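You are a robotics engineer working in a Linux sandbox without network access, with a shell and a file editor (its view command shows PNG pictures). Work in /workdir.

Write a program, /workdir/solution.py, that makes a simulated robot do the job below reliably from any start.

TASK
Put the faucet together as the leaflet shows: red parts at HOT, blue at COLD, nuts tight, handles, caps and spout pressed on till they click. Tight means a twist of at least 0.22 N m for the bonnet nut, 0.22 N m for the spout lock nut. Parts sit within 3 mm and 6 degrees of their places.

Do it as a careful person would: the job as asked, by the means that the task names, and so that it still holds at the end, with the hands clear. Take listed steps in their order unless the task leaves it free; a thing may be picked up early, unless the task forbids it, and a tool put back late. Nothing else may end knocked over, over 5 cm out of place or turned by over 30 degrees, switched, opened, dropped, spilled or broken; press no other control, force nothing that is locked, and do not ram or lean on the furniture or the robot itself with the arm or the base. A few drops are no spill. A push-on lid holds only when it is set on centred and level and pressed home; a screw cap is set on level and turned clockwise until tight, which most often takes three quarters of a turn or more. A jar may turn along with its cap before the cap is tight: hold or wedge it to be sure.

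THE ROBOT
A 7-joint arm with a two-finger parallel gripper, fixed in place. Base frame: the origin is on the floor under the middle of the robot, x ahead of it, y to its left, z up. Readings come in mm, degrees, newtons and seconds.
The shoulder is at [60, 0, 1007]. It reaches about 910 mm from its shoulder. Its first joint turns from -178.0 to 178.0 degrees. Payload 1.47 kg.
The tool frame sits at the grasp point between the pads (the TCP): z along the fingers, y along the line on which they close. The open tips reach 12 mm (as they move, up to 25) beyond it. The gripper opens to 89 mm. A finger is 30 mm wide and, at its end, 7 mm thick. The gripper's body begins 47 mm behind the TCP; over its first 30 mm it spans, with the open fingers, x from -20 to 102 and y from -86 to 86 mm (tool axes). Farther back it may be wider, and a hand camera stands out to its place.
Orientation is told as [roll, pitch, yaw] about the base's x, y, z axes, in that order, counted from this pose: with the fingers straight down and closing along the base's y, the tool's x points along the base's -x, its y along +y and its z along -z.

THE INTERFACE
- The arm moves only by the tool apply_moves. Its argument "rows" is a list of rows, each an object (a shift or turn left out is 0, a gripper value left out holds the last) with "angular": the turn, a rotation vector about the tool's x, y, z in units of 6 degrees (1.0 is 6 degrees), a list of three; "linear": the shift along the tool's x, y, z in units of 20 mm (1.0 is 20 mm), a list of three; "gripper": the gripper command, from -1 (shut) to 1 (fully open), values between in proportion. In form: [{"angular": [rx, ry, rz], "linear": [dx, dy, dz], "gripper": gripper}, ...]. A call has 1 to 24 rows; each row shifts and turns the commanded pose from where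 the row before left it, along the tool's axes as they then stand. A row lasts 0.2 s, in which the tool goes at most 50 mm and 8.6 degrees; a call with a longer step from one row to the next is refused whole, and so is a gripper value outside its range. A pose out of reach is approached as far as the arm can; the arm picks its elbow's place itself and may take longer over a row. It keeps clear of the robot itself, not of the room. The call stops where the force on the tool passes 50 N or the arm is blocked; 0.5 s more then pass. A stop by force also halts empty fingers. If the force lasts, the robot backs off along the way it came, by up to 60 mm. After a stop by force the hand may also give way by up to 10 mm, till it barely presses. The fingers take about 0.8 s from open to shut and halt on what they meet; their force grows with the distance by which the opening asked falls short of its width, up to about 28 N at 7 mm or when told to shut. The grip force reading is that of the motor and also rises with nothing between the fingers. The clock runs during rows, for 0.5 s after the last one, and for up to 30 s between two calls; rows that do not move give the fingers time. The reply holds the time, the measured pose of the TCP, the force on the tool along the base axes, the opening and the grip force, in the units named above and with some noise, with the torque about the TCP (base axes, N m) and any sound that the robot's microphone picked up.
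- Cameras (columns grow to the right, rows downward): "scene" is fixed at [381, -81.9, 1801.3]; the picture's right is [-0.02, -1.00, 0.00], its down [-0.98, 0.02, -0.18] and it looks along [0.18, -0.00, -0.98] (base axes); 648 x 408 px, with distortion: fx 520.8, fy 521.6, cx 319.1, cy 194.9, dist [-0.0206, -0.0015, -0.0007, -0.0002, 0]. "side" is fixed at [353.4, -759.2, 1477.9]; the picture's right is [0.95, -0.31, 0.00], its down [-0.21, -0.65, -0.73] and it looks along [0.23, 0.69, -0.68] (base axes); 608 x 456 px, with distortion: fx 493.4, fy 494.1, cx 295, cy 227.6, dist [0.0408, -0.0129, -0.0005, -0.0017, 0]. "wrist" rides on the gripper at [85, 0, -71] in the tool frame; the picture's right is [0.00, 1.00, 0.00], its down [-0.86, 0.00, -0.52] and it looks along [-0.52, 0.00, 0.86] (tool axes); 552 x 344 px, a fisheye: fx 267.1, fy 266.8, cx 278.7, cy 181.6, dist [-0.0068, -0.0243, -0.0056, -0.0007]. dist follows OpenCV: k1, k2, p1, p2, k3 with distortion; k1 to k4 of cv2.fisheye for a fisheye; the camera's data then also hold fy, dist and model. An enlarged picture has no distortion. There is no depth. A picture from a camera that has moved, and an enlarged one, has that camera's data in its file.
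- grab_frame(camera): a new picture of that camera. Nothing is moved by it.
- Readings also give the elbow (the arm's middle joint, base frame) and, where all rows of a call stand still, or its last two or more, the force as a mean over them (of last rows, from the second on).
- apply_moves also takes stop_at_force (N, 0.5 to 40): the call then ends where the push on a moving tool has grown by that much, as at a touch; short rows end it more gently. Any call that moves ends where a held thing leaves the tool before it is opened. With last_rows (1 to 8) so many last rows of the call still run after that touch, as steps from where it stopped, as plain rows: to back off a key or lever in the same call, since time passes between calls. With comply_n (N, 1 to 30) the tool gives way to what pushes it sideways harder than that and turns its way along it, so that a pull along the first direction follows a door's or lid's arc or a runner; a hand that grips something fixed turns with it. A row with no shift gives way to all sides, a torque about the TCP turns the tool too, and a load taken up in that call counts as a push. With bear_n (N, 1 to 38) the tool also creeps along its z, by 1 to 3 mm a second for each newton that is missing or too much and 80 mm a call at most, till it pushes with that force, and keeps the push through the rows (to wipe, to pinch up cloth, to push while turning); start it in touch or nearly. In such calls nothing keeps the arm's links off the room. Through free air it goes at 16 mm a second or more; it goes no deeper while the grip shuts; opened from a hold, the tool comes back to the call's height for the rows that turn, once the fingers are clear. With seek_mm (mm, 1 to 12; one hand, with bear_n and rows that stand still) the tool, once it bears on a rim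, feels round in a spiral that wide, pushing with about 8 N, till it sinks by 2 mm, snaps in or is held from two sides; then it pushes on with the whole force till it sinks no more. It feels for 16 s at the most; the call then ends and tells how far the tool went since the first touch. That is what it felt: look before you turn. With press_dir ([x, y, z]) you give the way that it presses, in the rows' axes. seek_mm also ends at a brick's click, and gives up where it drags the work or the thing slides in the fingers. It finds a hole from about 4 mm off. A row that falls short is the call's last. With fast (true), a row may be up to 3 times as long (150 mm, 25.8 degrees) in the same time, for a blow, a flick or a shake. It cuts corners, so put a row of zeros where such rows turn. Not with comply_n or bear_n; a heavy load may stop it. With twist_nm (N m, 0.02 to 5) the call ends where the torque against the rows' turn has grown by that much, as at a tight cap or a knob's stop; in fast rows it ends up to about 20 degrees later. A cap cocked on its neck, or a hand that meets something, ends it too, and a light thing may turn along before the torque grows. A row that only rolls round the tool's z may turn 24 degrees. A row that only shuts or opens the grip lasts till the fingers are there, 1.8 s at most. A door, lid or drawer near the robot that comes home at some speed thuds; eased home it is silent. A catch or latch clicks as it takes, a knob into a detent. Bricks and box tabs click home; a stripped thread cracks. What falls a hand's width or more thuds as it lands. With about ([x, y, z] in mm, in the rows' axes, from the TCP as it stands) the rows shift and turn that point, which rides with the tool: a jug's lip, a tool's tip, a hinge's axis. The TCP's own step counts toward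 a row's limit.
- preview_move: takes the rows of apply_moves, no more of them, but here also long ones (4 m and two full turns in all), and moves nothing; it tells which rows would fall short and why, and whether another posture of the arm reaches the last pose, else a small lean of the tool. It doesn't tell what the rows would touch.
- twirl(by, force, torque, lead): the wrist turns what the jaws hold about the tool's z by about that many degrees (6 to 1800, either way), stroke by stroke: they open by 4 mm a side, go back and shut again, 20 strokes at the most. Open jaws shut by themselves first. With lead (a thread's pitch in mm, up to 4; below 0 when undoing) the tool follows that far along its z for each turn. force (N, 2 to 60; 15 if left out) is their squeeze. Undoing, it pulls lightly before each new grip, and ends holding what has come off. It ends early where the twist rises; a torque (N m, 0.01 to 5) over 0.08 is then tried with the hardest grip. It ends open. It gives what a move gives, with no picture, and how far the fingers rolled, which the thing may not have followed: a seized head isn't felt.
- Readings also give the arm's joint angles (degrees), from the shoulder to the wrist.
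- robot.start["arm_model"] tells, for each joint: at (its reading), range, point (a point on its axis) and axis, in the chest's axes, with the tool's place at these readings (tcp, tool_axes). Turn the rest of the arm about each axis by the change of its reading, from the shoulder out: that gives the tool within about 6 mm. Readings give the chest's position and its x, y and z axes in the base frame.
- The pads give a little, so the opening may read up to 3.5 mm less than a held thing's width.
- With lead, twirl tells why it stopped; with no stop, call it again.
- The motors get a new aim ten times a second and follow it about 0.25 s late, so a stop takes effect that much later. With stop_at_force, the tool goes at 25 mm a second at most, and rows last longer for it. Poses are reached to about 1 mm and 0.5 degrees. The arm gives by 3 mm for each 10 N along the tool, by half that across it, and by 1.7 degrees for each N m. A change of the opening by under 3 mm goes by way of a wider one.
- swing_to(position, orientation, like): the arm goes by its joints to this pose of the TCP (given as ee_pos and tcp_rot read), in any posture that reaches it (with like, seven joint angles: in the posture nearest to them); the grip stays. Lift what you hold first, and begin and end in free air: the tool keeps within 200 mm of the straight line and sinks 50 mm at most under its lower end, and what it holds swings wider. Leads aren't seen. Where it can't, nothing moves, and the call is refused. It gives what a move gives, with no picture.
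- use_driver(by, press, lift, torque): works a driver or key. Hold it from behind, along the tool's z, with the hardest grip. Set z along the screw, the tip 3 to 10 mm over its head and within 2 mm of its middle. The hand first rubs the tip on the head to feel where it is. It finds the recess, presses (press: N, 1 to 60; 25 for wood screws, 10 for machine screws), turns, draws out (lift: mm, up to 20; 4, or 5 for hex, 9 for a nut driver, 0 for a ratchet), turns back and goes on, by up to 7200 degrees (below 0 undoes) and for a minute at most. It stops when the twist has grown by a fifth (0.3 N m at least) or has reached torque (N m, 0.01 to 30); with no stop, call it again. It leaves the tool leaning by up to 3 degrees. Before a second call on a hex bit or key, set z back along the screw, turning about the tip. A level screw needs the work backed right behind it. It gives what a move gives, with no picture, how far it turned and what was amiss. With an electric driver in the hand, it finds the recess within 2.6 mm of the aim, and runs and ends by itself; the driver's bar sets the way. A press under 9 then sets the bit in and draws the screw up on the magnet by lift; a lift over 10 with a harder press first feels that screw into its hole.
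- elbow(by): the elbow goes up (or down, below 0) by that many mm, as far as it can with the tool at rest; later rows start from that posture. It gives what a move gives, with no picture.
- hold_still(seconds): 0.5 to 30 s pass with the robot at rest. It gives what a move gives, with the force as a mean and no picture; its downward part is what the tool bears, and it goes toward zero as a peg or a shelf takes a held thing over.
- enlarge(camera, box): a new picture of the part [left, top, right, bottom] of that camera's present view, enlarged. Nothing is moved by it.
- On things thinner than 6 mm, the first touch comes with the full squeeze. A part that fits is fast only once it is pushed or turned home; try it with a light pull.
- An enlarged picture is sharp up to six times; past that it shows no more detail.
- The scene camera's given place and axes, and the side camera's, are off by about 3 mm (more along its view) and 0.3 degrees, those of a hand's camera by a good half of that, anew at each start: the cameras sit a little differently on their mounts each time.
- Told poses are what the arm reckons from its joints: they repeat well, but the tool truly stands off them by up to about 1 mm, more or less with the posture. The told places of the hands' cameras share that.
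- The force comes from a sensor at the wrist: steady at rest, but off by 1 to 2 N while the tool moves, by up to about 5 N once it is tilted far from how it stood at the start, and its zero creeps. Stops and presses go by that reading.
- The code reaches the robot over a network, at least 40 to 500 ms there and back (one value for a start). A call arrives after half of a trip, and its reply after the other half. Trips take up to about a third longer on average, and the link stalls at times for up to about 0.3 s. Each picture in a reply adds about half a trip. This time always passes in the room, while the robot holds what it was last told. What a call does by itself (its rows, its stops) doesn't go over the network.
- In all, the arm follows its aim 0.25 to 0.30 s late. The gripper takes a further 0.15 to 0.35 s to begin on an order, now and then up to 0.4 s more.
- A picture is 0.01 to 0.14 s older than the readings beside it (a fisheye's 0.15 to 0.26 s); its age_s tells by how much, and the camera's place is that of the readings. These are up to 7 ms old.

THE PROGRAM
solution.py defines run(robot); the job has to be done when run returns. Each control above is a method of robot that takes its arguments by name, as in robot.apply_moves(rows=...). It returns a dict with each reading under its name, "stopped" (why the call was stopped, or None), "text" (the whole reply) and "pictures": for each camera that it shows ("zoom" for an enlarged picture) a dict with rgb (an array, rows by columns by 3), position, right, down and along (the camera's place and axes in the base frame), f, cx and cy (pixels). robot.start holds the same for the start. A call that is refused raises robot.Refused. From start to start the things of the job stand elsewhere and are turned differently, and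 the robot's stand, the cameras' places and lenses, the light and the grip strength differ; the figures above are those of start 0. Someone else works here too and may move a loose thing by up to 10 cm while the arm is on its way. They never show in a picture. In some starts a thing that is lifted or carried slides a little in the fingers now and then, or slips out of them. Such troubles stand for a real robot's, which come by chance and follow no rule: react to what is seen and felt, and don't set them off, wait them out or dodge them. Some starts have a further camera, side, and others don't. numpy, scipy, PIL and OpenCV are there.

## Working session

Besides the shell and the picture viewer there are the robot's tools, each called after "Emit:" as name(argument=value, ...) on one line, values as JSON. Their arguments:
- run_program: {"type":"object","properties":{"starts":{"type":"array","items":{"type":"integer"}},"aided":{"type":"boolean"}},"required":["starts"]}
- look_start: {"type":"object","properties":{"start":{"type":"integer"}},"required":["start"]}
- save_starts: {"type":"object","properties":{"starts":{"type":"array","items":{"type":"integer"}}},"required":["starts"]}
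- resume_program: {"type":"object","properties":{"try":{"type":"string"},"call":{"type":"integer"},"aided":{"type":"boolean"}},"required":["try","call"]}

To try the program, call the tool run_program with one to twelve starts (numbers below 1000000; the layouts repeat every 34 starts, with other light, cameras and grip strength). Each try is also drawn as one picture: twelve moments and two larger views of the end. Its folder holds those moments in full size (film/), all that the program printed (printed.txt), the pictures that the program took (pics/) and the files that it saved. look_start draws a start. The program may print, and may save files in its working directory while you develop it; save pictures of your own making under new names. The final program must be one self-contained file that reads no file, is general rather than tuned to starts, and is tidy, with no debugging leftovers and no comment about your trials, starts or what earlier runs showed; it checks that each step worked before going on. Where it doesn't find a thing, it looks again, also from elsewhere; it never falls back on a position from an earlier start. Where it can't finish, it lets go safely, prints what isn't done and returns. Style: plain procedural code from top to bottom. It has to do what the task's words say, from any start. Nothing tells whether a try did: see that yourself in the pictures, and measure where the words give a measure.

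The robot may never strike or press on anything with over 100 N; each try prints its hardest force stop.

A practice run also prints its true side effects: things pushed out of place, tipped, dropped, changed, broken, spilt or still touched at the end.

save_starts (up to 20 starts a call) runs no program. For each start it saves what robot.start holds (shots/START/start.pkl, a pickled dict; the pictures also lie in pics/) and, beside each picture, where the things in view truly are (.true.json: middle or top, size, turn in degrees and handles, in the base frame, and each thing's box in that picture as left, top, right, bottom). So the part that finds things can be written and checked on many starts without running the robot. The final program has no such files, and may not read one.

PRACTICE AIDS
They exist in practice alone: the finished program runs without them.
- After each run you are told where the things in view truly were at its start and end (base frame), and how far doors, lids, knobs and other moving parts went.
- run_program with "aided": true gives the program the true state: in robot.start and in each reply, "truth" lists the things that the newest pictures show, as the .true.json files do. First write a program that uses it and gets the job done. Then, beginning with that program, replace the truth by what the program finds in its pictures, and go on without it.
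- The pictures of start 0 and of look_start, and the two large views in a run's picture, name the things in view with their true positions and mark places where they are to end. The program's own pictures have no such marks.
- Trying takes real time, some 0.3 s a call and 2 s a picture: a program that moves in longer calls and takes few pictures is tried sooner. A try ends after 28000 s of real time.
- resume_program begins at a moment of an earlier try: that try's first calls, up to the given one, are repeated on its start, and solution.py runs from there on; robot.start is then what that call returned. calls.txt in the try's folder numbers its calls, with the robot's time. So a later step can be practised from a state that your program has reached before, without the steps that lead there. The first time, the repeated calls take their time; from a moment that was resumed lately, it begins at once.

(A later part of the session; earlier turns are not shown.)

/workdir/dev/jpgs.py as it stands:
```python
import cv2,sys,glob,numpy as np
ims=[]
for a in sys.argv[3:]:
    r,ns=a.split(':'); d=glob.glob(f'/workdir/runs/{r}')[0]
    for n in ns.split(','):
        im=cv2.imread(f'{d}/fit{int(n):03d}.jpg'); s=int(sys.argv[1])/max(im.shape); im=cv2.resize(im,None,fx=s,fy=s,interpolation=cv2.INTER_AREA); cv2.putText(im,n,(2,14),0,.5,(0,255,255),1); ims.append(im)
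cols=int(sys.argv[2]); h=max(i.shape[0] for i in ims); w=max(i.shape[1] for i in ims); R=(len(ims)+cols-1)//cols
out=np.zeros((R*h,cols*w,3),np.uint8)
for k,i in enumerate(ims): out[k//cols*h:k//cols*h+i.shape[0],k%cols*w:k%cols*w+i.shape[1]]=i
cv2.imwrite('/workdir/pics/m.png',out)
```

Emit:
run_program(starts=[76,77,78,79,80,81,82,83,84,85])

```text
start 76: the program ran to its end; ended at 1580 s after 774 calls; force stops 0; side effects: none; picture: runs/066_start76/film.png
truly, at the start (base frame, mm): base ring middle [508.0, 211.0, 744.0], turned 44.0 degrees; base ring middle [351.0, 426.0, 744.0], turned -117.0 degrees; base ring middle [686.0, -60.0, 744.0], turned 167.0 degrees; red cartridge middle [291.0, 367.0, 771.0], turned -104.0 degrees; tall trim bell middle [575.0, 637.0, 757.0], turned 112.0 degrees; blue cartridge middle [329.0, 309.0, 771.0], turned -19.0 degrees; tall trim bell middle [745.0, 35.0, 757.0], turned 2.0 degrees; low spout collar middle [628.0, 37.0, 751.0], turned 127.0 degrees; lift rod middle [491.0, 534.0, 805.0], turned -45.0 degrees; bonnet nut middle [401.0, 295.0, 751.0], turned -22.0 degrees; cross handle middle [436.0, 381.0, 753.0], turned 164.0 degrees; red index cap middle [470.0, 280.0, 747.0], turned -159.0 degrees; bonnet nut middle [554.0, 163.0, 751.0], turned -35.0 degrees; cross handle middle [678.0, 127.0, 753.0], turned 73.0 degrees; blue index cap middle [623.0, 179.0, 747.0], turned -77.0 degrees; spout lock nut middle [502.0, 326.0, 746.0], turned 76.0 degrees
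truly, at the end (base frame, mm): base ring middle [554.0, 386.0, 802.0], turned 57.0 degrees; base ring middle [625.0, 315.0, 802.0], turned -145.0 degrees; base ring middle [699.0, 243.0, 802.0], turned -165.0 degrees; red cartridge middle [554.0, 386.0, 829.0], turned -124.0 degrees; tall trim bell middle [554.0, 386.0, 823.0], turned 98.0 degrees; blue cartridge middle [698.0, 243.0, 829.0], turned -48.0 degrees; tall trim bell middle [699.0, 243.0, 823.0], turned 14.0 degrees; low spout collar middle [625.0, 315.0, 817.0], turned 153.0 degrees; lift rod middle [653.0, 344.0, 813.0], turned -60.0 degrees; bonnet nut middle [554.0, 387.0, 823.0], turned -42.0 degrees; cross handle middle [554.0, 387.0, 859.0], turned 135.0 degrees; red index cap middle [554.0, 387.0, 874.0], turned -159.0 degrees; bonnet nut middle [698.0, 243.0, 823.0], turned -52.0 degrees; cross handle middle [698.0, 243.0, 859.0], turned 45.0 degrees; blue index cap middle [698.0, 243.0, 874.0], turned -73.0 degrees; spout lock nut middle [626.0, 315.0, 812.0], turned 56.0 degrees
spout on the middle post: the spout did not go on
spout on the middle post: the spout did not go on
spout on the middle post: the spout did not go on
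spout on the middle post: the spout did not go on
spout on the middle post: the spout did not go on
spout on the middle post: the spout did not go on
putting it back: the arm was stopped on its way
setting it down: the spout is not in the fingers
Not done: spout on the middle post

start 77: the program ran to its end; ended at 1130 s after 403 calls; force stops 0; side effects: none; picture: runs/066_start77/film.png
truly, at the start (base frame, mm): base ring middle [484.0, 377.0, 744.0], turned -70.0 degrees; base ring middle [515.0, 202.0, 744.0], turned 71.0 degrees; base ring middle [743.0, 66.0, 744.0], turned -148.0 degrees; red cartridge middle [453.0, 572.0, 771.0], turned -102.0 degrees; tall trim bell middle [317.0, 406.0, 757.0], turned 120.0 degrees; blue cartridge middle [570.0, 337.0, 771.0], turned 126.0 degrees; tall trim bell middle [651.0, 95.0, 757.0], turned 169.0 degrees; low spout collar middle [632.0, 246.0, 751.0], turned 26.0 degrees; lift rod middle [527.0, 569.0, 805.0], turned -45.0 degrees; bonnet nut middle [386.0, 320.0, 751.0], turned 142.0 degrees; cross handle middle [421.0, 429.0, 753.0], turned -137.0 degrees; red index cap middle [427.0, 347.0, 747.0], turned -47.0 degrees; bonnet nut middle [580.0, 128.0, 751.0], turned -149.0 degrees; cross handle middle [714.0, 156.0, 753.0], turned -62.0 degrees; blue index cap middle [683.0, 212.0, 747.0], turned 23.0 degrees; spout lock nut middle [541.0, 288.0, 746.0], turned -109.0 degrees
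truly, at the end (base frame, mm): base ring middle [590.0, 422.0, 802.0], turned -74.0 degrees; base ring middle [660.0, 350.0, 802.0], turned 32.0 degrees; base ring middle [733.0, 279.0, 802.0], turned -131.0 degrees; red cartridge middle [589.0, 421.0, 829.0], turned -120.0 degrees; tall trim bell middle [589.0, 421.0, 823.0], turned 101.0 degrees; blue cartridge middle [733.0, 279.0, 829.0], turned -110.0 degrees; tall trim bell middle [734.0, 278.0, 823.0], turned -43.0 degrees; low spout collar middle [661.0, 350.0, 817.0], turned 33.0 degrees; lift rod middle [687.0, 377.0, 813.0], turned -65.0 degrees; bonnet nut middle [589.0, 422.0, 823.0], turned 118.0 degrees; cross handle middle [589.0, 422.0, 859.0], turned -138.0 degrees; red index cap middle [589.0, 422.0, 874.0], turned -51.0 degrees; bonnet nut middle [733.0, 278.0, 823.0], turned -27.0 degrees; cross handle middle [733.0, 278.0, 859.0], turned -138.0 degrees; blue index cap middle [733.0, 278.0, 874.0], turned 27.0 degrees; spout lock nut middle [661.0, 350.0, 812.0], turned -120.0 degrees
The faucet is put together.

start 78: the program ran to its end; ended at 1196 s after 493 calls; force stops 0; side effects: none; picture: runs/066_start78/film.png
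truly, at the start (base frame, mm): base ring middle [322.0, 264.0, 744.0], turned -45.0 degrees; base ring middle [459.0, 120.0, 744.0], turned -45.0 degrees; base ring middle [711.0, 13.0, 744.0], turned 32.0 degrees; red cartridge middle [264.0, 293.0, 771.0], turned 178.0 degrees; tall trim bell middle [238.0, 350.0, 757.0], turned 35.0 degrees; blue cartridge middle [417.0, 534.0, 771.0], turned -55.0 degrees; tall trim bell middle [611.0, -3.0, 757.0], turned -26.0 degrees; low spout collar middle [532.0, 167.0, 751.0], turned -120.0 degrees; lift rod middle [456.0, 499.0, 805.0], turned -45.0 degrees; bonnet nut middle [370.0, 195.0, 751.0], turned -106.0 degrees; cross handle middle [387.0, 319.0, 753.0], turned 43.0 degrees; red index cap middle [441.0, 246.0, 747.0], turned -9.0 degrees; bonnet nut middle [512.0, 59.0, 751.0], turned 177.0 degrees; cross handle middle [653.0, 76.0, 753.0], turned -60.0 degrees; blue index cap middle [612.0, 130.0, 747.0], turned 65.0 degrees; spout lock nut middle [476.0, 206.0, 746.0], turned -43.0 degrees
truly, at the end (base frame, mm): base ring middle [519.0, 351.0, 802.0], turned -53.0 degrees; base ring middle [591.0, 279.0, 802.0], turned -34.0 degrees; base ring middle [662.0, 207.0, 802.0], turned 50.0 degrees; red cartridge middle [519.0, 351.0, 829.0], turned 161.0 degrees; tall trim bell middle [519.0, 351.0, 823.0], turned 9.0 degrees; blue cartridge middle [663.0, 208.0, 829.0], turned -93.0 degrees; tall trim bell middle [663.0, 208.0, 823.0], turned -9.0 degrees; low spout collar middle [590.0, 279.0, 817.0], turned -104.0 degrees; lift rod middle [617.0, 307.0, 813.0], turned -67.0 degrees; bonnet nut middle [519.0, 351.0, 823.0], turned -107.0 degrees; cross handle middle [519.0, 351.0, 859.0], turned 45.0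 degrees; red index cap middle [519.0, 351.0, 874.0], turned 70.0 degrees; bonnet nut middle [662.0, 208.0, 823.0], turned 170.0 degrees; cross handle middle [662.0, 208.0, 859.0], turned -46.0 degrees; blue index cap middle [662.0, 208.0, 874.0], turned 69.0 degrees; spout lock nut middle [590.0, 279.0, 812.0], turned -53.0 degrees
bonnet nut at HOT: the arm was stopped on its way
collar on the middle post: the collar is not where it was
The faucet is put together.

start 79: the program ran to its end; ended at 983 s after 357 calls; force stops 0; side effects: none; picture: runs/066_start79/film.png
truly, at the start (base frame, mm): base ring middle [240.0, 261.0, 744.0], turned -39.0 degrees; base ring middle [358.0, 125.0, 744.0], turned -97.0 degrees; base ring middle [634.0, 23.0, 744.0], turned 133.0 degrees; red cartridge middle [332.0, 301.0, 771.0], turned -173.0 degrees; tall trim bell middle [178.0, 319.0, 757.0], turned -151.0 degrees; blue cartridge middle [249.0, 445.0, 771.0], turned 164.0 degrees; tall trim bell middle [486.0, 5.0, 757.0], turned -40.0 degrees; low spout collar middle [472.0, 178.0, 751.0], turned -52.0 degrees; lift rod middle [385.0, 499.0, 805.0], turned -45.0 degrees; bonnet nut middle [342.0, 221.0, 751.0], turned -61.0 degrees; cross handle middle [282.0, 360.0, 753.0], turned -119.0 degrees; red index cap middle [364.0, 329.0, 747.0], turned -10.0 degrees; bonnet nut middle [441.0, 83.0, 751.0], turned 95.0 degrees; cross handle middle [564.0, 70.0, 753.0], turned -48.0 degrees; blue index cap middle [520.0, 122.0, 747.0], turned -95.0 degrees; spout lock nut middle [406.0, 269.0, 746.0], turned -54.0 degrees
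truly, at the end (base frame, mm): base ring middle [447.0, 351.0, 802.0], turned -52.0 degrees; base ring middle [519.0, 280.0, 802.0], turned -91.0 degrees; base ring middle [592.0, 208.0, 802.0], turned 152.0 degrees; red cartridge middle [448.0, 351.0, 829.0], turned -179.0 degrees; tall trim bell middle [448.0, 352.0, 823.0], turned -179.0 degrees; blue cartridge middle [591.0, 207.0, 829.0], turned 118.0 degrees; tall trim bell middle [591.0, 207.0, 823.0], turned -21.0 degrees; low spout collar middle [520.0, 279.0, 817.0], turned -45.0 degrees; lift rod middle [547.0, 307.0, 813.0], turned -70.0 degrees; bonnet nut middle [448.0, 351.0, 823.0], turned -77.0 degrees; cross handle middle [448.0, 351.0, 859.0], turned -134.0 degrees; red index cap middle [448.0, 351.0, 874.0], turned -16.0 degrees; bonnet nut middle [592.0, 208.0, 823.0], turned 81.0 degrees; cross handle middle [592.0, 208.0, 859.0], turned -45.0 degrees; blue index cap middle [592.0, 208.0, 874.0], turned -88.0 degrees; spout lock nut middle [520.0, 279.0, 812.0], turned -74.0 degrees
The faucet is put together.

start 80: the program ran to its end; ended at 1093 s after 379 calls; force stops 0; side effects: none; picture: runs/066_start80/film.png
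truly, at the start (base frame, mm): base ring middle [391.0, 452.0, 744.0], turned 123.0 degrees; base ring middle [495.0, 197.0, 744.0], turned -134.0 degrees; base ring middle [722.0, 46.0, 744.0], turned -147.0 degrees; red cartridge middle [410.0, 576.0, 771.0], turned 89.0 degrees; tall trim bell middle [318.0, 399.0, 757.0], turned -67.0 degrees; blue cartridge middle [430.0, 404.0, 771.0], turned 51.0 degrees; tall trim bell middle [606.0, 184.0, 757.0], turned 144.0 degrees; low spout collar middle [578.0, 273.0, 751.0], turned -56.0 degrees; lift rod middle [491.0, 605.0, 805.0], turned -45.0 degrees; bonnet nut middle [417.0, 328.0, 751.0], turned 169.0 degrees; cross handle middle [490.0, 508.0, 753.0], turned 21.0 degrees; red index cap middle [476.0, 379.0, 747.0], turned 145.0 degrees; bonnet nut middle [555.0, 132.0, 751.0], turned -93.0 degrees; cross handle middle [680.0, 122.0, 753.0], turned -24.0 degrees; blue index cap middle [629.0, 241.0, 747.0], turned -60.0 degrees; spout lock nut middle [525.0, 326.0, 746.0], turned 70.0 degrees
truly, at the end (base frame, mm): base ring middle [554.0, 458.0, 802.0], turned 111.0 degrees; base ring middle [625.0, 386.0, 802.0], turned -124.0 degrees; base ring middle [697.0, 314.0, 802.0], turned -124.0 degrees; red cartridge middle [554.0, 457.0, 829.0], turned 73.0 degrees; tall trim bell middle [555.0, 457.0, 823.0], turned -82.0 degrees; blue cartridge middle [698.0, 313.0, 829.0], turned -75.0 degrees; tall trim bell middle [697.0, 313.0, 823.0], turned 46.0 degrees; low spout collar middle [625.0, 385.0, 817.0], turned -49.0 degrees; lift rod middle [652.0, 412.0, 813.0], turned -64.0 degrees; bonnet nut middle [554.0, 457.0, 823.0], turned 149.0 degrees; cross handle middle [554.0, 457.0, 859.0], turned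 45.0 degrees; red index cap middle [554.0, 457.0, 874.0], turned 147.0 degrees; bonnet nut middle [698.0, 314.0, 823.0], turned 155.0 degrees; cross handle middle [698.0, 314.0, 859.0], turned -45.0 degrees; blue index cap middle [698.0, 314.0, 874.0], turned -57.0 degrees; spout lock nut middle [626.0, 385.0, 812.0], turned 59.0 degrees
The faucet is put together.

start 81: the program ran to its end; ended at 999 s after 385 calls; force stops 0; side effects: none; picture: runs/066_start81/film.png
truly, at the start (base frame, mm): base ring middle [294.0, 242.0, 744.0], turned -59.0 degrees; base ring middle [441.0, 181.0, 744.0], turned 21.0 degrees; base ring middle [576.0, -16.0, 744.0], turned 178.0 degrees; red cartridge middle [396.0, 280.0, 771.0], turned 57.0 degrees; tall trim bell middle [405.0, 433.0, 757.0], turned -54.0 degrees; blue cartridge middle [326.0, 372.0, 771.0], turned 111.0 degrees; tall trim bell middle [517.0, 46.0, 757.0], turned 54.0 degrees; low spout collar middle [509.0, 227.0, 751.0], turned -42.0 degrees; lift rod middle [421.0, 534.0, 805.0], turned -45.0 degrees; bonnet nut middle [372.0, 217.0, 751.0], turned 30.0 degrees; cross handle middle [264.0, 410.0, 753.0], turned -58.0 degrees; red index cap middle [426.0, 338.0, 747.0], turned -148.0 degrees; bonnet nut middle [475.0, 110.0, 751.0], turned -44.0 degrees; cross handle middle [573.0, 107.0, 753.0], turned -53.0 degrees; blue index cap middle [523.0, 141.0, 747.0], turned -111.0 degrees; spout lock nut middle [454.0, 267.0, 746.0], turned -45.0 degrees
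truly, at the end (base frame, mm): base ring middle [554.0, 314.0, 802.0], turned -72.0 degrees; base ring middle [484.0, 386.0, 802.0], turned 38.0 degrees; base ring middle [627.0, 243.0, 802.0], turned -157.0 degrees; red cartridge middle [484.0, 387.0, 829.0], turned 60.0 degrees; tall trim bell middle [484.0, 388.0, 823.0], turned -63.0 degrees; blue cartridge middle [627.0, 243.0, 829.0], turned 80.0 degrees; tall trim bell middle [626.0, 242.0, 823.0], turned 73.0 degrees; low spout collar middle [555.0, 315.0, 817.0], turned -37.0 degrees; lift rod middle [582.0, 341.0, 813.0], turned -68.0 degrees; bonnet nut middle [483.0, 387.0, 823.0], turned 19.0 degrees; cross handle middle [483.0, 387.0, 859.0], turned -45.0 degrees; red index cap middle [483.0, 387.0, 874.0], turned -149.0 degrees; bonnet nut middle [627.0, 243.0, 823.0], turned -55.0 degrees; cross handle middle [627.0, 243.0, 859.0], turned -45.0 degrees; blue index cap middle [627.0, 243.0, 874.0], turned -106.0 degrees; spout lock nut middle [555.0, 315.0, 812.0], turned -59.0 degrees
The faucet is put together.

start 82: the program ran to its end; ended at 1185 s after 513 calls; force stops 0; side effects: none; picture: runs/066_start82/film.png
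truly, at the start (base frame, mm): base ring middle [288.0, 369.0, 744.0], turned -114.0 degrees; base ring middle [433.0, 135.0, 744.0], turned 86.0 degrees; base ring middle [680.0, 174.0, 744.0], turned -55.0 degrees; red cartridge middle [382.0, 324.0, 771.0], turned -151.0 degrees; tall trim bell middle [466.0, 600.0, 757.0], turned 35.0 degrees; blue cartridge middle [247.0, 426.0, 771.0], turned 17.0 degrees; tall trim bell middle [619.0, 15.0, 757.0], turned 80.0 degrees; low spout collar middle [513.0, 206.0, 751.0], turned -36.0 degrees; lift rod middle [421.0, 534.0, 805.0], turned -45.0 degrees; bonnet nut middle [366.0, 241.0, 751.0], turned 104.0 degrees; cross handle middle [390.0, 416.0, 753.0], turned 132.0 degrees; red index cap middle [470.0, 312.0, 747.0], turned -132.0 degrees; bonnet nut middle [511.0, 46.0, 751.0], turned -111.0 degrees; cross handle middle [600.0, 123.0, 753.0], turned -62.0 degrees; blue index cap middle [576.0, 186.0, 747.0], turned 120.0 degrees; spout lock nut middle [439.0, 269.0, 746.0], turned -50.0 degrees
truly, at the end (base frame, mm): base ring middle [483.0, 387.0, 802.0], turned -129.0 degrees; base ring middle [628.0, 243.0, 802.0], turned 102.0 degrees; base ring middle [555.0, 315.0, 802.0], turned -37.0 degrees; red cartridge middle [484.0, 386.0, 829.0], turned -153.0 degrees; tall trim bell middle [484.0, 386.0, 823.0], turned 21.0 degrees; blue cartridge middle [627.0, 243.0, 829.0], turned -26.0 degrees; tall trim bell middle [627.0, 243.0, 823.0], turned 102.0 degrees; low spout collar middle [555.0, 314.0, 817.0], turned -27.0 degrees; lift rod middle [582.0, 341.0, 813.0], turned 27.0 degrees; bonnet nut middle [483.0, 387.0, 823.0], turned 90.0 degrees; cross handle middle [483.0, 387.0, 859.0], turned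 135.0 degrees; red index cap middle [483.0, 387.0, 874.0], turned -127.0 degrees; bonnet nut middle [627.0, 243.0, 823.0], turned -108.0 degrees; cross handle middle [627.0, 243.0, 859.0], turned -45.0 degrees; blue index cap middle [627.0, 243.0, 874.0], turned 124.0 degrees; spout lock nut middle [555.0, 315.0, 812.0], turned -60.0 degrees
ring at COLD: the ring is not in the fingers
rod in its hole: the arm was stopped on its way
The faucet is put together.

start 83: the program ran to its end; ended at 995 s after 372 calls; force stops 0; side effects: none; picture: runs/066_start83/film.png
truly, at the start (base frame, mm): base ring middle [354.0, 179.0, 744.0], turned -38.0 degrees; base ring middle [446.0, 112.0, 744.0], turned -62.0 degrees; base ring middle [723.0, -65.0, 744.0], turned -97.0 degrees; red cartridge middle [511.0, 559.0, 771.0], turned -24.0 degrees; tall trim bell middle [325.0, 340.0, 757.0], turned -87.0 degrees; blue cartridge middle [562.0, 229.0, 771.0], turned 11.0 degrees; tall trim bell middle [615.0, -18.0, 757.0], turned -177.0 degrees; low spout collar middle [481.0, 363.0, 751.0], turned 12.0 degrees; lift rod middle [491.0, 463.0, 805.0], turned -45.0 degrees; bonnet nut middle [434.0, 216.0, 751.0], turned -39.0 degrees; cross handle middle [407.0, 302.0, 753.0], turned -34.0 degrees; red index cap middle [487.0, 275.0, 747.0], turned 59.0 degrees; bonnet nut middle [548.0, 38.0, 751.0], turned -157.0 degrees; cross handle middle [693.0, 29.0, 753.0], turned -55.0 degrees; blue index cap middle [616.0, 120.0, 747.0], turned -100.0 degrees; spout lock nut middle [493.0, 179.0, 746.0], turned -167.0 degrees
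truly, at the end (base frame, mm): base ring middle [626.0, 245.0, 802.0], turned -47.0 degrees; base ring middle [555.0, 316.0, 802.0], turned -46.0 degrees; base ring middle [698.0, 171.0, 802.0], turned -76.0 degrees; red cartridge middle [553.0, 316.0, 829.0], turned -43.0 degrees; tall trim bell middle [553.0, 316.0, 823.0], turned -109.0 degrees; blue cartridge middle [698.0, 173.0, 829.0], turned 2.0 degrees; tall trim bell middle [698.0, 173.0, 823.0], turned -160.0 degrees; low spout collar middle [627.0, 244.0, 817.0], turned -6.0 degrees; lift rod middle [653.0, 272.0, 813.0], turned -68.0 degrees; bonnet nut middle [554.0, 316.0, 823.0], turned -46.0 degrees; cross handle middle [554.0, 316.0, 859.0], turned -45.0 degrees; red index cap middle [554.0, 316.0, 874.0], turned 60.0 degrees; bonnet nut middle [698.0, 172.0, 823.0], turned -167.0 degrees; cross handle middle [698.0, 172.0, 859.0], turned -45.0 degrees; blue index cap middle [698.0, 172.0, 874.0], turned -99.0 degrees; spout lock nut middle [626.0, 244.0, 812.0], turned -179.0 degrees
The faucet is put together.

start 84: the program ran to its end; ended at 1065 s after 380 calls; force stops 0; side effects: none; picture: runs/066_start84/film.png
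truly, at the start (base frame, mm): base ring middle [348.0, 421.0, 744.0], turned 97.0 degrees; base ring middle [375.0, 300.0, 744.0], turned 72.0 degrees; base ring middle [720.0, 132.0, 744.0], turned -43.0 degrees; red cartridge middle [373.0, 636.0, 771.0], turned 7.0 degrees; tall trim bell middle [287.0, 498.0, 757.0], turned 13.0 degrees; blue cartridge middle [446.0, 544.0, 771.0], turned 178.0 degrees; tall trim bell middle [551.0, 184.0, 757.0], turned -72.0 degrees; low spout collar middle [538.0, 309.0, 751.0], turned -49.0 degrees; lift rod middle [456.0, 640.0, 805.0], turned -45.0 degrees; bonnet nut middle [429.0, 357.0, 751.0], turned -34.0 degrees; cross handle middle [409.0, 494.0, 753.0], turned -42.0 degrees; red index cap middle [457.0, 421.0, 747.0], turned 64.0 degrees; bonnet nut middle [503.0, 243.0, 751.0], turned 160.0 degrees; cross handle middle [655.0, 206.0, 753.0], turned 139.0 degrees; blue index cap middle [591.0, 269.0, 747.0], turned -148.0 degrees; spout lock nut middle [502.0, 380.0, 746.0], turned -53.0 degrees
truly, at the end (base frame, mm): base ring middle [518.0, 492.0, 802.0], turned 89.0 degrees; base ring middle [591.0, 420.0, 802.0], turned 49.0 degrees; base ring middle [663.0, 349.0, 802.0], turned -24.0 degrees; red cartridge middle [518.0, 492.0, 829.0], turned -10.0 degrees; tall trim bell middle [519.0, 493.0, 823.0], turned -4.0 degrees; blue cartridge middle [662.0, 349.0, 829.0], turned 153.0 degrees; tall trim bell middle [662.0, 349.0, 823.0], turned 27.0 degrees; low spout collar middle [590.0, 420.0, 817.0], turned -43.0 degrees; lift rod middle [616.0, 448.0, 813.0], turned -64.0 degrees; bonnet nut middle [518.0, 493.0, 823.0], turned -51.0 degrees; cross handle middle [518.0, 493.0, 859.0], turned -45.0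 degrees; red index cap middle [518.0, 493.0, 874.0], turned 65.0 degrees; bonnet nut middle [662.0, 349.0, 823.0], turned 65.0 degrees; cross handle middle [662.0, 349.0, 859.0], turned 135.0 degrees; blue index cap middle [662.0, 349.0, 874.0], turned 110.0 degrees; spout lock nut middle [590.0, 421.0, 812.0], turned -68.0 degrees
The faucet is put together.

start 85: the program ran to its end; ended at 1015 s after 365 calls; force stops 0; side effects: none; picture: runs/066_start85/film.png
truly, at the start (base frame, mm): base ring middle [355.0, 305.0, 744.0], turned -49.0 degrees; base ring middle [482.0, 187.0, 744.0], turned -43.0 degrees; base ring middle [740.0, 63.0, 744.0], turned 35.0 degrees; red cartridge middle [454.0, 288.0, 771.0], turned 151.0 degrees; tall trim bell middle [302.0, 370.0, 757.0], turned 173.0 degrees; blue cartridge middle [402.0, 424.0, 771.0], turned -96.0 degrees; tall trim bell middle [582.0, 82.0, 757.0], turned 59.0 degrees; low spout collar middle [603.0, 211.0, 751.0], turned -40.0 degrees; lift rod middle [491.0, 534.0, 805.0], turned -45.0 degrees; bonnet nut middle [427.0, 241.0, 751.0], turned -125.0 degrees; cross handle middle [426.0, 366.0, 753.0], turned -43.0 degrees; red index cap middle [489.0, 335.0, 747.0], turned -111.0 degrees; bonnet nut middle [521.0, 118.0, 751.0], turned -116.0 degrees; cross handle middle [676.0, 116.0, 753.0], turned -45.0 degrees; blue index cap middle [633.0, 155.0, 747.0], turned -63.0 degrees; spout lock nut middle [527.0, 273.0, 746.0], turned 114.0 degrees
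truly, at the end (base frame, mm): base ring middle [626.0, 315.0, 802.0], turned -66.0 degrees; base ring middle [553.0, 387.0, 802.0], turned -29.0 degrees; base ring middle [697.0, 243.0, 802.0], turned 51.0 degrees; red cartridge middle [554.0, 387.0, 829.0], turned 153.0 degrees; tall trim bell middle [554.0, 388.0, 823.0], turned 154.0 degrees; blue cartridge middle [698.0, 243.0, 829.0], turned -130.0 degrees; tall trim bell middle [699.0, 243.0, 823.0], turned 71.0 degrees; low spout collar middle [625.0, 315.0, 817.0], turned -33.0 degrees; lift rod middle [653.0, 341.0, 813.0], turned -66.0 degrees; bonnet nut middle [554.0, 387.0, 823.0], turned -137.0 degrees; cross handle middle [554.0, 387.0, 859.0], turned -46.0 degrees; red index cap middle [554.0, 387.0, 874.0], turned -120.0 degrees; bonnet nut middle [698.0, 243.0, 823.0], turned -131.0 degrees; cross handle middle [698.0, 243.0, 859.0], turned -45.0 degrees; blue index cap middle [698.0, 243.0, 874.0], turned -57.0 degrees; spout lock nut middle [626.0, 315.0, 812.0], turned 106.0 degrees
The faucet is put together.
```

```bash
cd /workdir; cat dev/brief.sh; grep -n "spout" runs/066_start76/log.txt | head -40 | cut -c1-220
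```

```text
#!/bin/bash
cut -c1-${2:-200} runs/$1*/log.txt | grep -v "settle\|measure_mate" | awk '/fitted (spout|rod|handle|cap)/{if(p)next;p=1;print;next}{p=0;print}'
5:    31     fit 2 find_stands spout at [  55.  -250.7  748. ] d [ 1.  -0.7  0. ] rot [ 0.   0.  -0.9] share 0.93 n 82
6:    31  survey [('rod', [62, 250, 744], 0.6), ('spout', [55, -251, 748], 0.6), ('lock nut', [-79, 96, 740], 0.98), ('cap', [-98, -93, 740], 0.96), ('cap', [-134, 85, 740], 0.95), ('ring', [-156, 10, 740], 0.95), ('bell
178:   897  == STEP spout on the middle post real 839 calls 277
179:   897   pick spout [  55.  -250.7  748. ] pose [  34.2 -250.4  868.9   -0.9   30. ] side 0 slack 14
180:   899     fit 75 look_closely spout at [  54.5 -250.1  748. ] d [ 0.5 -0.4  0. ] rot [ 0.   0.  -0.2] share 0.78 n 78
183:   923     fit 76 fitted spout at [ -0.3  -0.5 874.4] d [ 0.8  1.4 -0.1] rot [-0.1 -0.3  0. ] share 0.53 n 55
184:   923     fit 77 fitted spout at [ 10.3   0.5 885.6] d [ 0.4  0.4 -0. ] rot [ 0.   0.2 -0. ] share 0.62 n 58
185:   923     fit 78 fitted spout at [ 10.2   0.4 886.1] d [0.4 0.6 0. ] rot [-0.1  0.3 -0. ] share 0.59 n 59
186:   923     fit 79 fitted spout at [ 10.6   0.3 876.5] d [0.8 0.6 0.3] rot [-0.   0.6 -0. ] share 0.57 n 58
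187:   923     fit 80 fitted spout at [ 10.1   0.3 886.6] d [2.2 0.6 0.7] rot [ 0.   1.8 -0. ] share 0.55 n 56
190:   933     fit 81 fitted spout at [ -1.3   0.  871.2] d [-0.9 -0.  -0.1] rot [-0.1 -0.3 -0. ] share 0.35 n 60
191:   933     fit 82 fitted spout at [ 14.6  -0.  885.1] d [-0.7  0.  -0.1] rot [ 0.1 -1.  -0. ] share 0.49 n 61
192:   933     fit 83 fitted spout at [ 18.5  -0.2 876.2] d [-0.6  0.2 -0.1] rot [-0.1 -0.6 -0. ] share 0.42 n 64
193:   933     fit 84 fitted spout at [ 17.2   0.7 875.8] d [ 0.1 -0.7 -0.1] rot [-0.1 -0.1 -0. ] share 0.44 n 64
194:   933     fit 85 fitted spout at [ 22.6   0.2 877.7] d [-0.  -0.1 -0.1] rot [-0.1  0.6  0. ] share 0.50 n 64
197:   941     fit 86 fitted spout at [ -1.3   0.2 872.3] d [ 0.1  0.1 -0.1] rot [-0.1 -0.2  0. ] share 0.42 n 60
198:   941     fit 87 fitted spout at [ 14.5   0.  884. ] d [ 0.   0.3 -0.1] rot [ 0.  -0.5 -0. ] share 0.49 n 61
199:   941     fit 88 fitted spout at [ 17.8   0.1 877. ] d [-0.4  0.2 -0.1] rot [-0.  -0.8 -0. ] share 0.48 n 64
200:   941     fit 89 fitted spout at [ 15.1   0.2 878.2] d [-1.2  0.2 -0.2] rot [ 0. -1. -0.] share 0.38 n 61
201:   941     fit 90 fitted spout at [-21.3  -0.8 870.1] d [0.2 1.  0.1] rot [-0.1  0.1  0. ] share 0.61 n 36
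211:   983     fit 92 fitted spout at [  3.6   1.  873. ] d [ 4.1 -0.7  1.5] rot [0.1 1.8 0. ] share 0.16 n 31
212:   983     fit 93 fitted spout at [ 20.4   1.  876.1] d [ 0.7 -0.9  0.2] rot [0.1 0.3 0. ] share 0.45 n 60
213:   983     fit 94 fitted spout at [ 20.1   0.9 877.6] d [ 0.3 -0.7 -0.1] rot [-0.  -0.1 -0. ] share 0.44 n 61
214:   983     fit 95 fitted spout at [ 20.6   0.9 875.5] d [ 0.7 -0.7 -0.1] rot [-0.1 -0.2 -0. ] share 0.41 n 63
215:   983     fit 96 fitted spout at [ 33.   -0.  883.8] d [-0.8  0.2 -0.1] rot [ 0.1 -1.2 -0. ] share 0.54 n 63
218:   990     fit 97 fitted spout at [ -1.1   0.  872.1] d [-1.4  0.  -0.2] rot [-0.1 -1.6 -0. ] share 0.42 n 62
219:   990     fit 98 fitted spout at [ -8.3   0.  863.6] d [-1.3 -0.  -0.5] rot [-0.  -1.4 -0. ] share 0.72 n 58
220:   990     fit 99 fitted spout at [ -6.6  -0.2 869.6] d [-1.6  0.2 -0.4] rot [-0.3 -1.7 -0. ] share 0.67 n 61
221:   990     fit 100 fitted spout at [ -7.8   0.4 870.7] d [-0.9 -0.4 -0.3] rot [ 0.1 -1.1 -0. ] share 0.63 n 63
222:   990     fit 101 fitted spout at [ -9.3   0.1 861.4] d [-0.5 -0.1 -0.3] rot [-0.1 -0.9 -0. ] share 0.73 n 59
225:  1002     fit 102 fitted spout at [ -0.8   0.6 871.9] d [-0.3 -0.2 -0.1] rot [ 0.1 -0.8 -0. ] share 0.61 n 57
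226:  1002     fit 103 fitted spout at [ 46.9   0.3 894.5] d [-0.9 -0.   0.3] rot [-0.  -0.5 -0. ] share 0.33 n 52
227:  1002     fit 104 fitted spout at [ 46.6   0.3 894.9] d [-0.8  0.1  0.3] rot [-0.  -0.5 -0. ] share 0.35 n 54
228:  1002     fit 105 fitted spout at [ 49.1   0.1 897.1] d [ 0.4  0.2 -0.1] rot [-0.1  0.3 -0. ] share 0.32 n 50
229:  1002     fit 106 fitted spout at [ 50.1  -0.1 898.1] d [-0.1  0.4  0.1] rot [-0.1 -0.  -0. ] share 0.27 n 48
232:  1015     fit 107 fitted spout at [  0.4   0.5 871.9] d [ 0.1 -0.1  0.1] rot [-0.  -0.2 -0. ] share 0.61 n 56
233:  1015     fit 108 fitted spout at [ -6.5   0.7 861.1] d [ 0.6 -0.3  0.2] rot [ 0.   0.2 -0. ] share 0.65 n 40
234:  1015     fit 109 fitted spout at [ 46.5   0.4 895.2] d [-1.5  0.   0.4] rot [ 0.1 -0.8  0. ] share 0.45 n 55
235:  1015     fit 110 fitted spout at [ 48.6   0.2 897. ] d [-0.8  0.2  0.2] rot [-0.  -0.3 -0. ] share 0.31 n 52
236:  1015     fit 111 fitted spout at [ 45.7   0.1 894.4] d [-0.7  0.3  0.3] rot [-0.1 -0.5 -0. ] share 0.41 n 63
```

View /workdir/runs/066_start76/film.png

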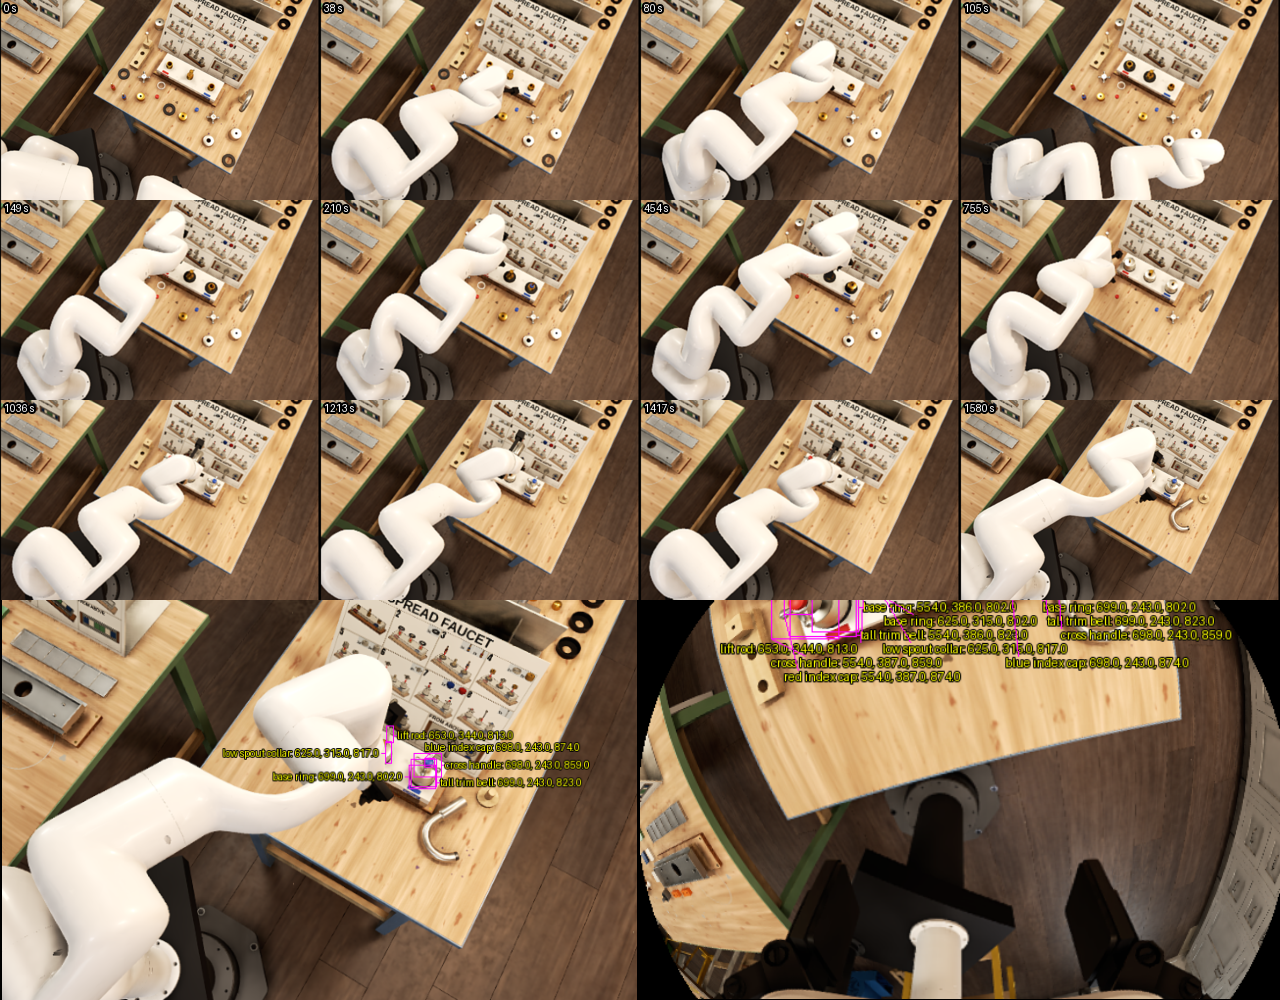

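```bash
cd /workdir; sed -n 178,260p runs/066_start76/log.txt | grep -v "fitted spout" | cut -c1-170; python3 dev/jpgs.py 330 4 066_start76:76,77,81,82,86,90,92,97; ls runs/066_start76 | grep -v jpg
```

```text
   897  == STEP spout on the middle post real 839 calls 277
   897   pick spout [  55.  -250.7  748. ] pose [  34.2 -250.4  868.9   -0.9   30. ] side 0 slack 14
   899     fit 75 look_closely spout at [  54.5 -250.1  748. ] d [ 0.5 -0.4  0. ] rot [ 0.   0.  -0.2] share 0.78 n 78
   904   picked open 20.7 grip 23.8 held [-42.8   0.  115.5] j [-1.4, 55.7, 17.3, 61.2, 6.0, 40.4, -42.4]
   912    ease left -0.2 push [-0.2  0.1 -3.2]
   929    settle miss [-0.1 -2.3  1.1 -0.1  0. ] pose [-20.    0.4 972.1  -0.1  23.4]
   930    lower 4 gap 28.6 F [-0.2  0.1 -2.7] xy [-0.5 -2.9] 
   936    settle miss [ 0.   0.2  2.4 -0.4  0. ] pose [-20.    0.4 972.1  -0.1  23.4]
   938    lower 4 gap 25.7 F [-0.6  0.1 -1.7] xy [-1.2 -0.9] 
   941     fit 91 measure_mate post at [ -0.    0.2 798. ] d [-0.   0.2  0. ] rot [0. 0. 0.] share 0.42 n 36
   946    settle miss [-0.4 -0.3  0.7 -0.2  0.1] pose [-26.4   1.3 971.9  -0.1  35.4]
   949    lower 4 gap -3.9 F [ 0.2 -0.9 -2.5] xy [-3.3 -0.7] 
   952    lower 11 gap -7.0 F [ 0.5 -2.3 -2.6] xy [-3.6 -2.6] 
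   954    lower 3 gap -7.2 F [ 1.6 -2.2 -3.2] xy [-3.8 -2.4] 
   958    ease left -1.3 push [-0.8 -2.5  3.4]
   960    lower 3 gap -12.3 F [-0.1 -2.8 -1.7] xy [-2.5 -5.5] 
   968     ~ ['the tool went since the first touch: [9.6, -4.0, -44.7]', 'stopped in row 4: it sank and bears again, or is held from two sides; the commanded pose is now 
   978    lower 3 gap -16.3 F [-0.1  0.  -2.8] xy [ 10.5 -15.3] 
   986    settle miss [-0.   0.1  2.8 -0.2 -0.2] pose [-22.    1.5 972.4  -0.1  17.8]
   987    lower 4 gap 26.3 F [-1.7  0.  -2.3] xy [ 0.7 -0.5] 
   993    settle miss [0.1 0.  3.3 0.1 0.1] pose [-29.3   2.8 978.7  -0.1  24.1]
   997    lower 4 gap -13.9 F [-0.  -0.1 -1.4] xy [-0.8  0.2] 
  1007    settle miss [ 0.2  0.4  0.3 -0.4 -0.2] pose [-30.5   0.  978.3  -0.1  24.9]
  1010    lower 4 gap -13.8 F [-0.2  0.2 -2.8] xy [-0.9 -1.1] 
  1020    settle miss [ 0.8  0.3 -0.6  0.1 -0.2] pose [-38.8   1.1 987.   -0.1  29.4]
  1024    lower 4 gap -14.6 F [-0.6  0.  -2.9] xy [-6.8  1.4] 
  1032    settle miss [-0.2 -0.2  1.  -0.   0.1] pose [-28.8   2.2 987.   -0.1  29.3]
  1036    lower 4 gap -13.4 F [-0.1  0.4 -2.8] xy [4. 0.] 
  1039  !! install Trouble the spout did not go on | pose [ -28.4    2.4 1000.6   -0.1   29.2] open 20.7
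  1042  == STEP spout on the middle post real 978 calls 358
  1048    settle miss [-0.2  0.7 -0.2 -0.1  0.6] pose [-32.1   3.3 986.   -0.1  28.7]
  1052    lower 4 gap -14.6 F [-0.6 -0.1 -2.8] xy [-1.2  1.7] 
  1062    settle miss [-0.7 -0.8 -0.3 -0.   0.2] pose [-31.9   3.4 986.1  -0.1  29.2]
calls.txt
film
film.png
fits.pkl
log.txt
pics
printed.txt
solution.py
```

View /workdir/pics/m.png

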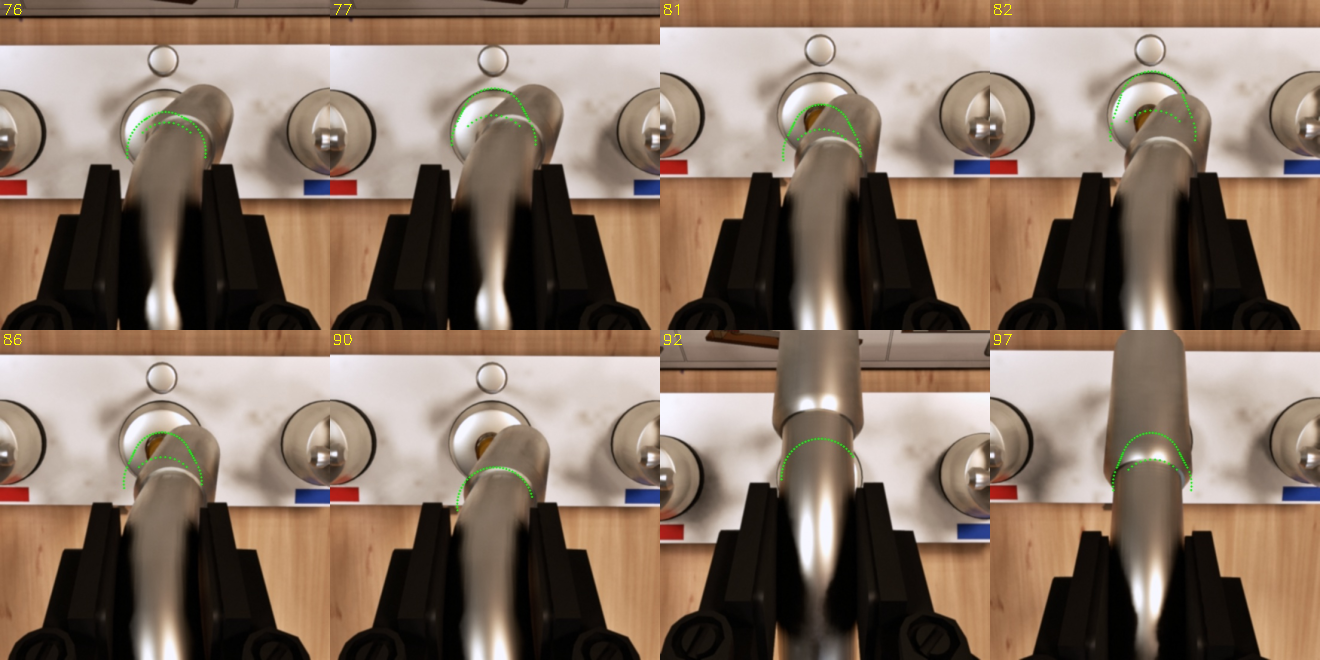

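```bash
cd /workdir; awk '$1>=288 && $1<=306' runs/066_start76/calls.txt | cut -c1-200; sed -n 1,3p runs/066_start76/calls.txt | cut -c1-200; for r in runs/057_start* runs/061_start* runs/066_start*; do echo -n "$r: "; awk '/STEP spout/{p=1} p&&/fitted spout/{if(!q)printf "%s(%s) ", $(NF-2), $(NF); q=1; next} {q=0} p&&/lower 4/{printf "g%s ", $5}' $r/log.txt | cut -c1-150; echo; done
```

```text
288 815.3 s apply_moves
289 816.0 s apply_moves
290 817.1 s apply_moves
291 819.8 s apply_moves
292 821.0 s apply_moves
293 822.2 s apply_moves
294 823.3 s apply_moves
295 824.5 s apply_moves
296 825.7 s apply_moves
297 826.9 s apply_moves
298 828.0 s apply_moves
299 829.2 s apply_moves
300 830.4 s apply_moves
301 831.6 s apply_moves
302 833.0 s apply_moves
303 834.5 s apply_moves
304 834.6 s enlarge
305 837.3 s apply_moves
306 837.4 s enlarge
1 1.1 s hold_still
2 1.1 s grab_frame
3 1.2 s grab_frame
runs/057_start102: 0.75(52) g29.7 0.66(58) g29.9 0.76(62) g5.2 

runs/057_start103: 
runs/057_start104: 0.54(57) g6.3 

runs/057_start105: 0.95(61) g-1.8 

runs/057_start106: 0.88(59) g-1.8 

runs/057_start107: 
runs/057_start108: 0.95(57) g-2.2 

runs/057_start109: 0.96(55) g-0.7 

runs/057_start110: 0.94(53) g-1.5 

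runs/057_start111: 0.97(34) g-1.0 

runs/061_start112: 0.97(58) g0.5 

runs/061_start113: 0.96(57) g-2.1 

runs/061_start114: 0.68(73) g28.1 0.73(71) g28.1 0.75(72) g15.9 0.77(73) g27.7 0.82(71) g27.2 0.80(70) g13.3 g-0.8 

runs/061_start115: 0.97(59) g-1.4 

runs/061_start116: 0.95(55) g-0.7 

runs/061_start117: 
runs/061_start118: 0.97(58) g-1.0 

runs/061_start119: 0.96(50) g-0.7 

runs/061_start120: 0.91(57) g-2.1 

runs/061_start121: 0.94(35) g-0.9 

runs/066_start76: 0.53(55) g28.6 0.35(60) g25.7 0.42(60) g-3.9 0.16(31) g26.3 0.42(62) g-13.9 0.61(57) g-13.8 0.61(56) g-14.6 0.60(40) g-13.4 0.62(40) g-14.6 0.62(40) g

runs/066_start77: 0.92(36) g-1.4 

runs/066_start78: 0.97(58) g-2.1 

runs/066_start79: 0.95(59) g-1.2 

runs/066_start80: 0.98(54) g-0.3 

runs/066_start81: 0.96(54) g-0.8 

runs/066_start82: 0.93(58) g-0.3 

runs/066_start83: 0.96(54) g-1.5 

runs/066_start84: 0.95(60) g-1.9 

runs/066_start85: 0.96(52) g-1.2 
```

```bash
cd /workdir; for r in runs/0[3-6]*; do [ -f $r/log.txt ] && awk -v r=$(basename $r) '/STEP spout/{p=1} p&&/fitted spout/&&!d{d=1; if($(NF-2)<0.85) print r, $3, $(NF-2), $NF}' $r/log.txt; done; cat dev/lib.py; grep -n "def refine" -A32 dev/hooks.py | head -60
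```

```text
031_start40 72 0.59 59
031_start43 69 0.45 60
031_start46 58 0.53 59
033_start35 76 0.54 39
033_start37 193 0.43 60
035_start13 113 0.23 113
035_start14 117 0.22 78
038_start46 83 0.57 47
038_start70 113 0.58 73
038_start73 92 0.62 53
049_start68 3 0.58 83
052_start68 3 0.57 70
053_start13 3 0.47 70
054_start13 3 0.58 71
057_start102 83 0.75 52
057_start104 92 0.54 57
060_start107 5 0.79 72
061_start114 111 0.68 73
064_start117 5 0.62 73
065_start118 26 0.71 70
066_start76 76 0.53 55
import sys,glob,pickle
sys.path.insert(0,'/workdir/dev')
exec(''.join(open(f).read()+'\n' for f in sorted(glob.glob('/workdir/src/*.py'))))
np.set_printoptions(suppress=True, linewidth=200, precision=2)
def unpack(v): return SimpleNamespace(**{**vars(v),'rgb':cv2.imdecode(v.rgb,1).astype(np.float32)})
def load_fits(run):
    d=pickle.load(open(sorted(glob.glob(f'/workdir/runs/{run}'))[0]+'/fits.pkl','rb'))
    for f in d['fits']: f['view']=unpack(f['view'])
    return {f['n']:f for f in d['fits']}
def draw(view,outlines,crop=None,scale=1,label=''):
    im=np.clip(view.rgb,0,255).astype(np.uint8); o=np.zeros(2)
    if crop is not None:
        crop=[int(max(c,0)) for c in crop]; im=im[crop[1]:crop[3],crop[0]:crop[2]]; o=np.array(crop[:2])
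    im=cv2.resize(im,None,fx=scale,fy=scale,interpolation=cv2.INTER_CUBIC if scale>1 else cv2.INTER_AREA)
    for ol,c in zip(outlines,[(0,255,0),(255,0,255),(0,255,255),(255,255,0)]*20):
        for u in (project(view,ol[:,:3])-o+.5)*scale-.5:
            if np.abs(u).max()<4000: cv2.circle(im,(int(round(u[0]*8)),int(round(u[1]*8))),9,c,-1,cv2.LINE_AA,3)
    cv2.putText(im,label,(2,12),0,0.42,(0,255,0),1,cv2.LINE_AA)
    return im
def sheet(ims,cols,path='/workdir/pics/m.png'):
    h=max(i.shape[0] for i in ims); w=max(i.shape[1] for i in ims); R=(len(ims)+cols-1)//cols
    out=np.zeros((R*h,cols*w,3),np.uint8)
    for k,i in enumerate(ims): out[k//cols*h:k//cols*h+i.shape[0],k%cols*w:k%cols*w+i.shape[1]]=i
    cv2.imwrite(path,out[...,::-1])
import json,re,os
def run_views(run,first=3,count=5):
    d=sorted(glob.glob(f'/workdir/runs/{run}'))[0]; f=pickle.load(open(d+'/fits.pkl','rb'))
    S.origin,S.frame,S.mount,S.balance,S.axes=f['origin'],f['frame'],np.zeros(6),np.ones(3),np.eye(3)
    S.loose,S.fitted,S.stands,S.rack_holes=[],[],[],np.zeros((0,3))
    def load(p):
        j=json.load(open(p[:-4]+'.json')); j['rgb']=cv2.imread(p)[...,::-1]; j['position']=np.array(j['position']); return view_of(j,True)
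    ps=sorted(glob.glob(d+'/pics/*zoom.png')); v=load(ps[0])
    white=np.median(sample(v.rgb,project(v,deck_top())),axis=0); S.balance=white.mean()/white
    return [load(p) for p in ps[first:first+count]]
```

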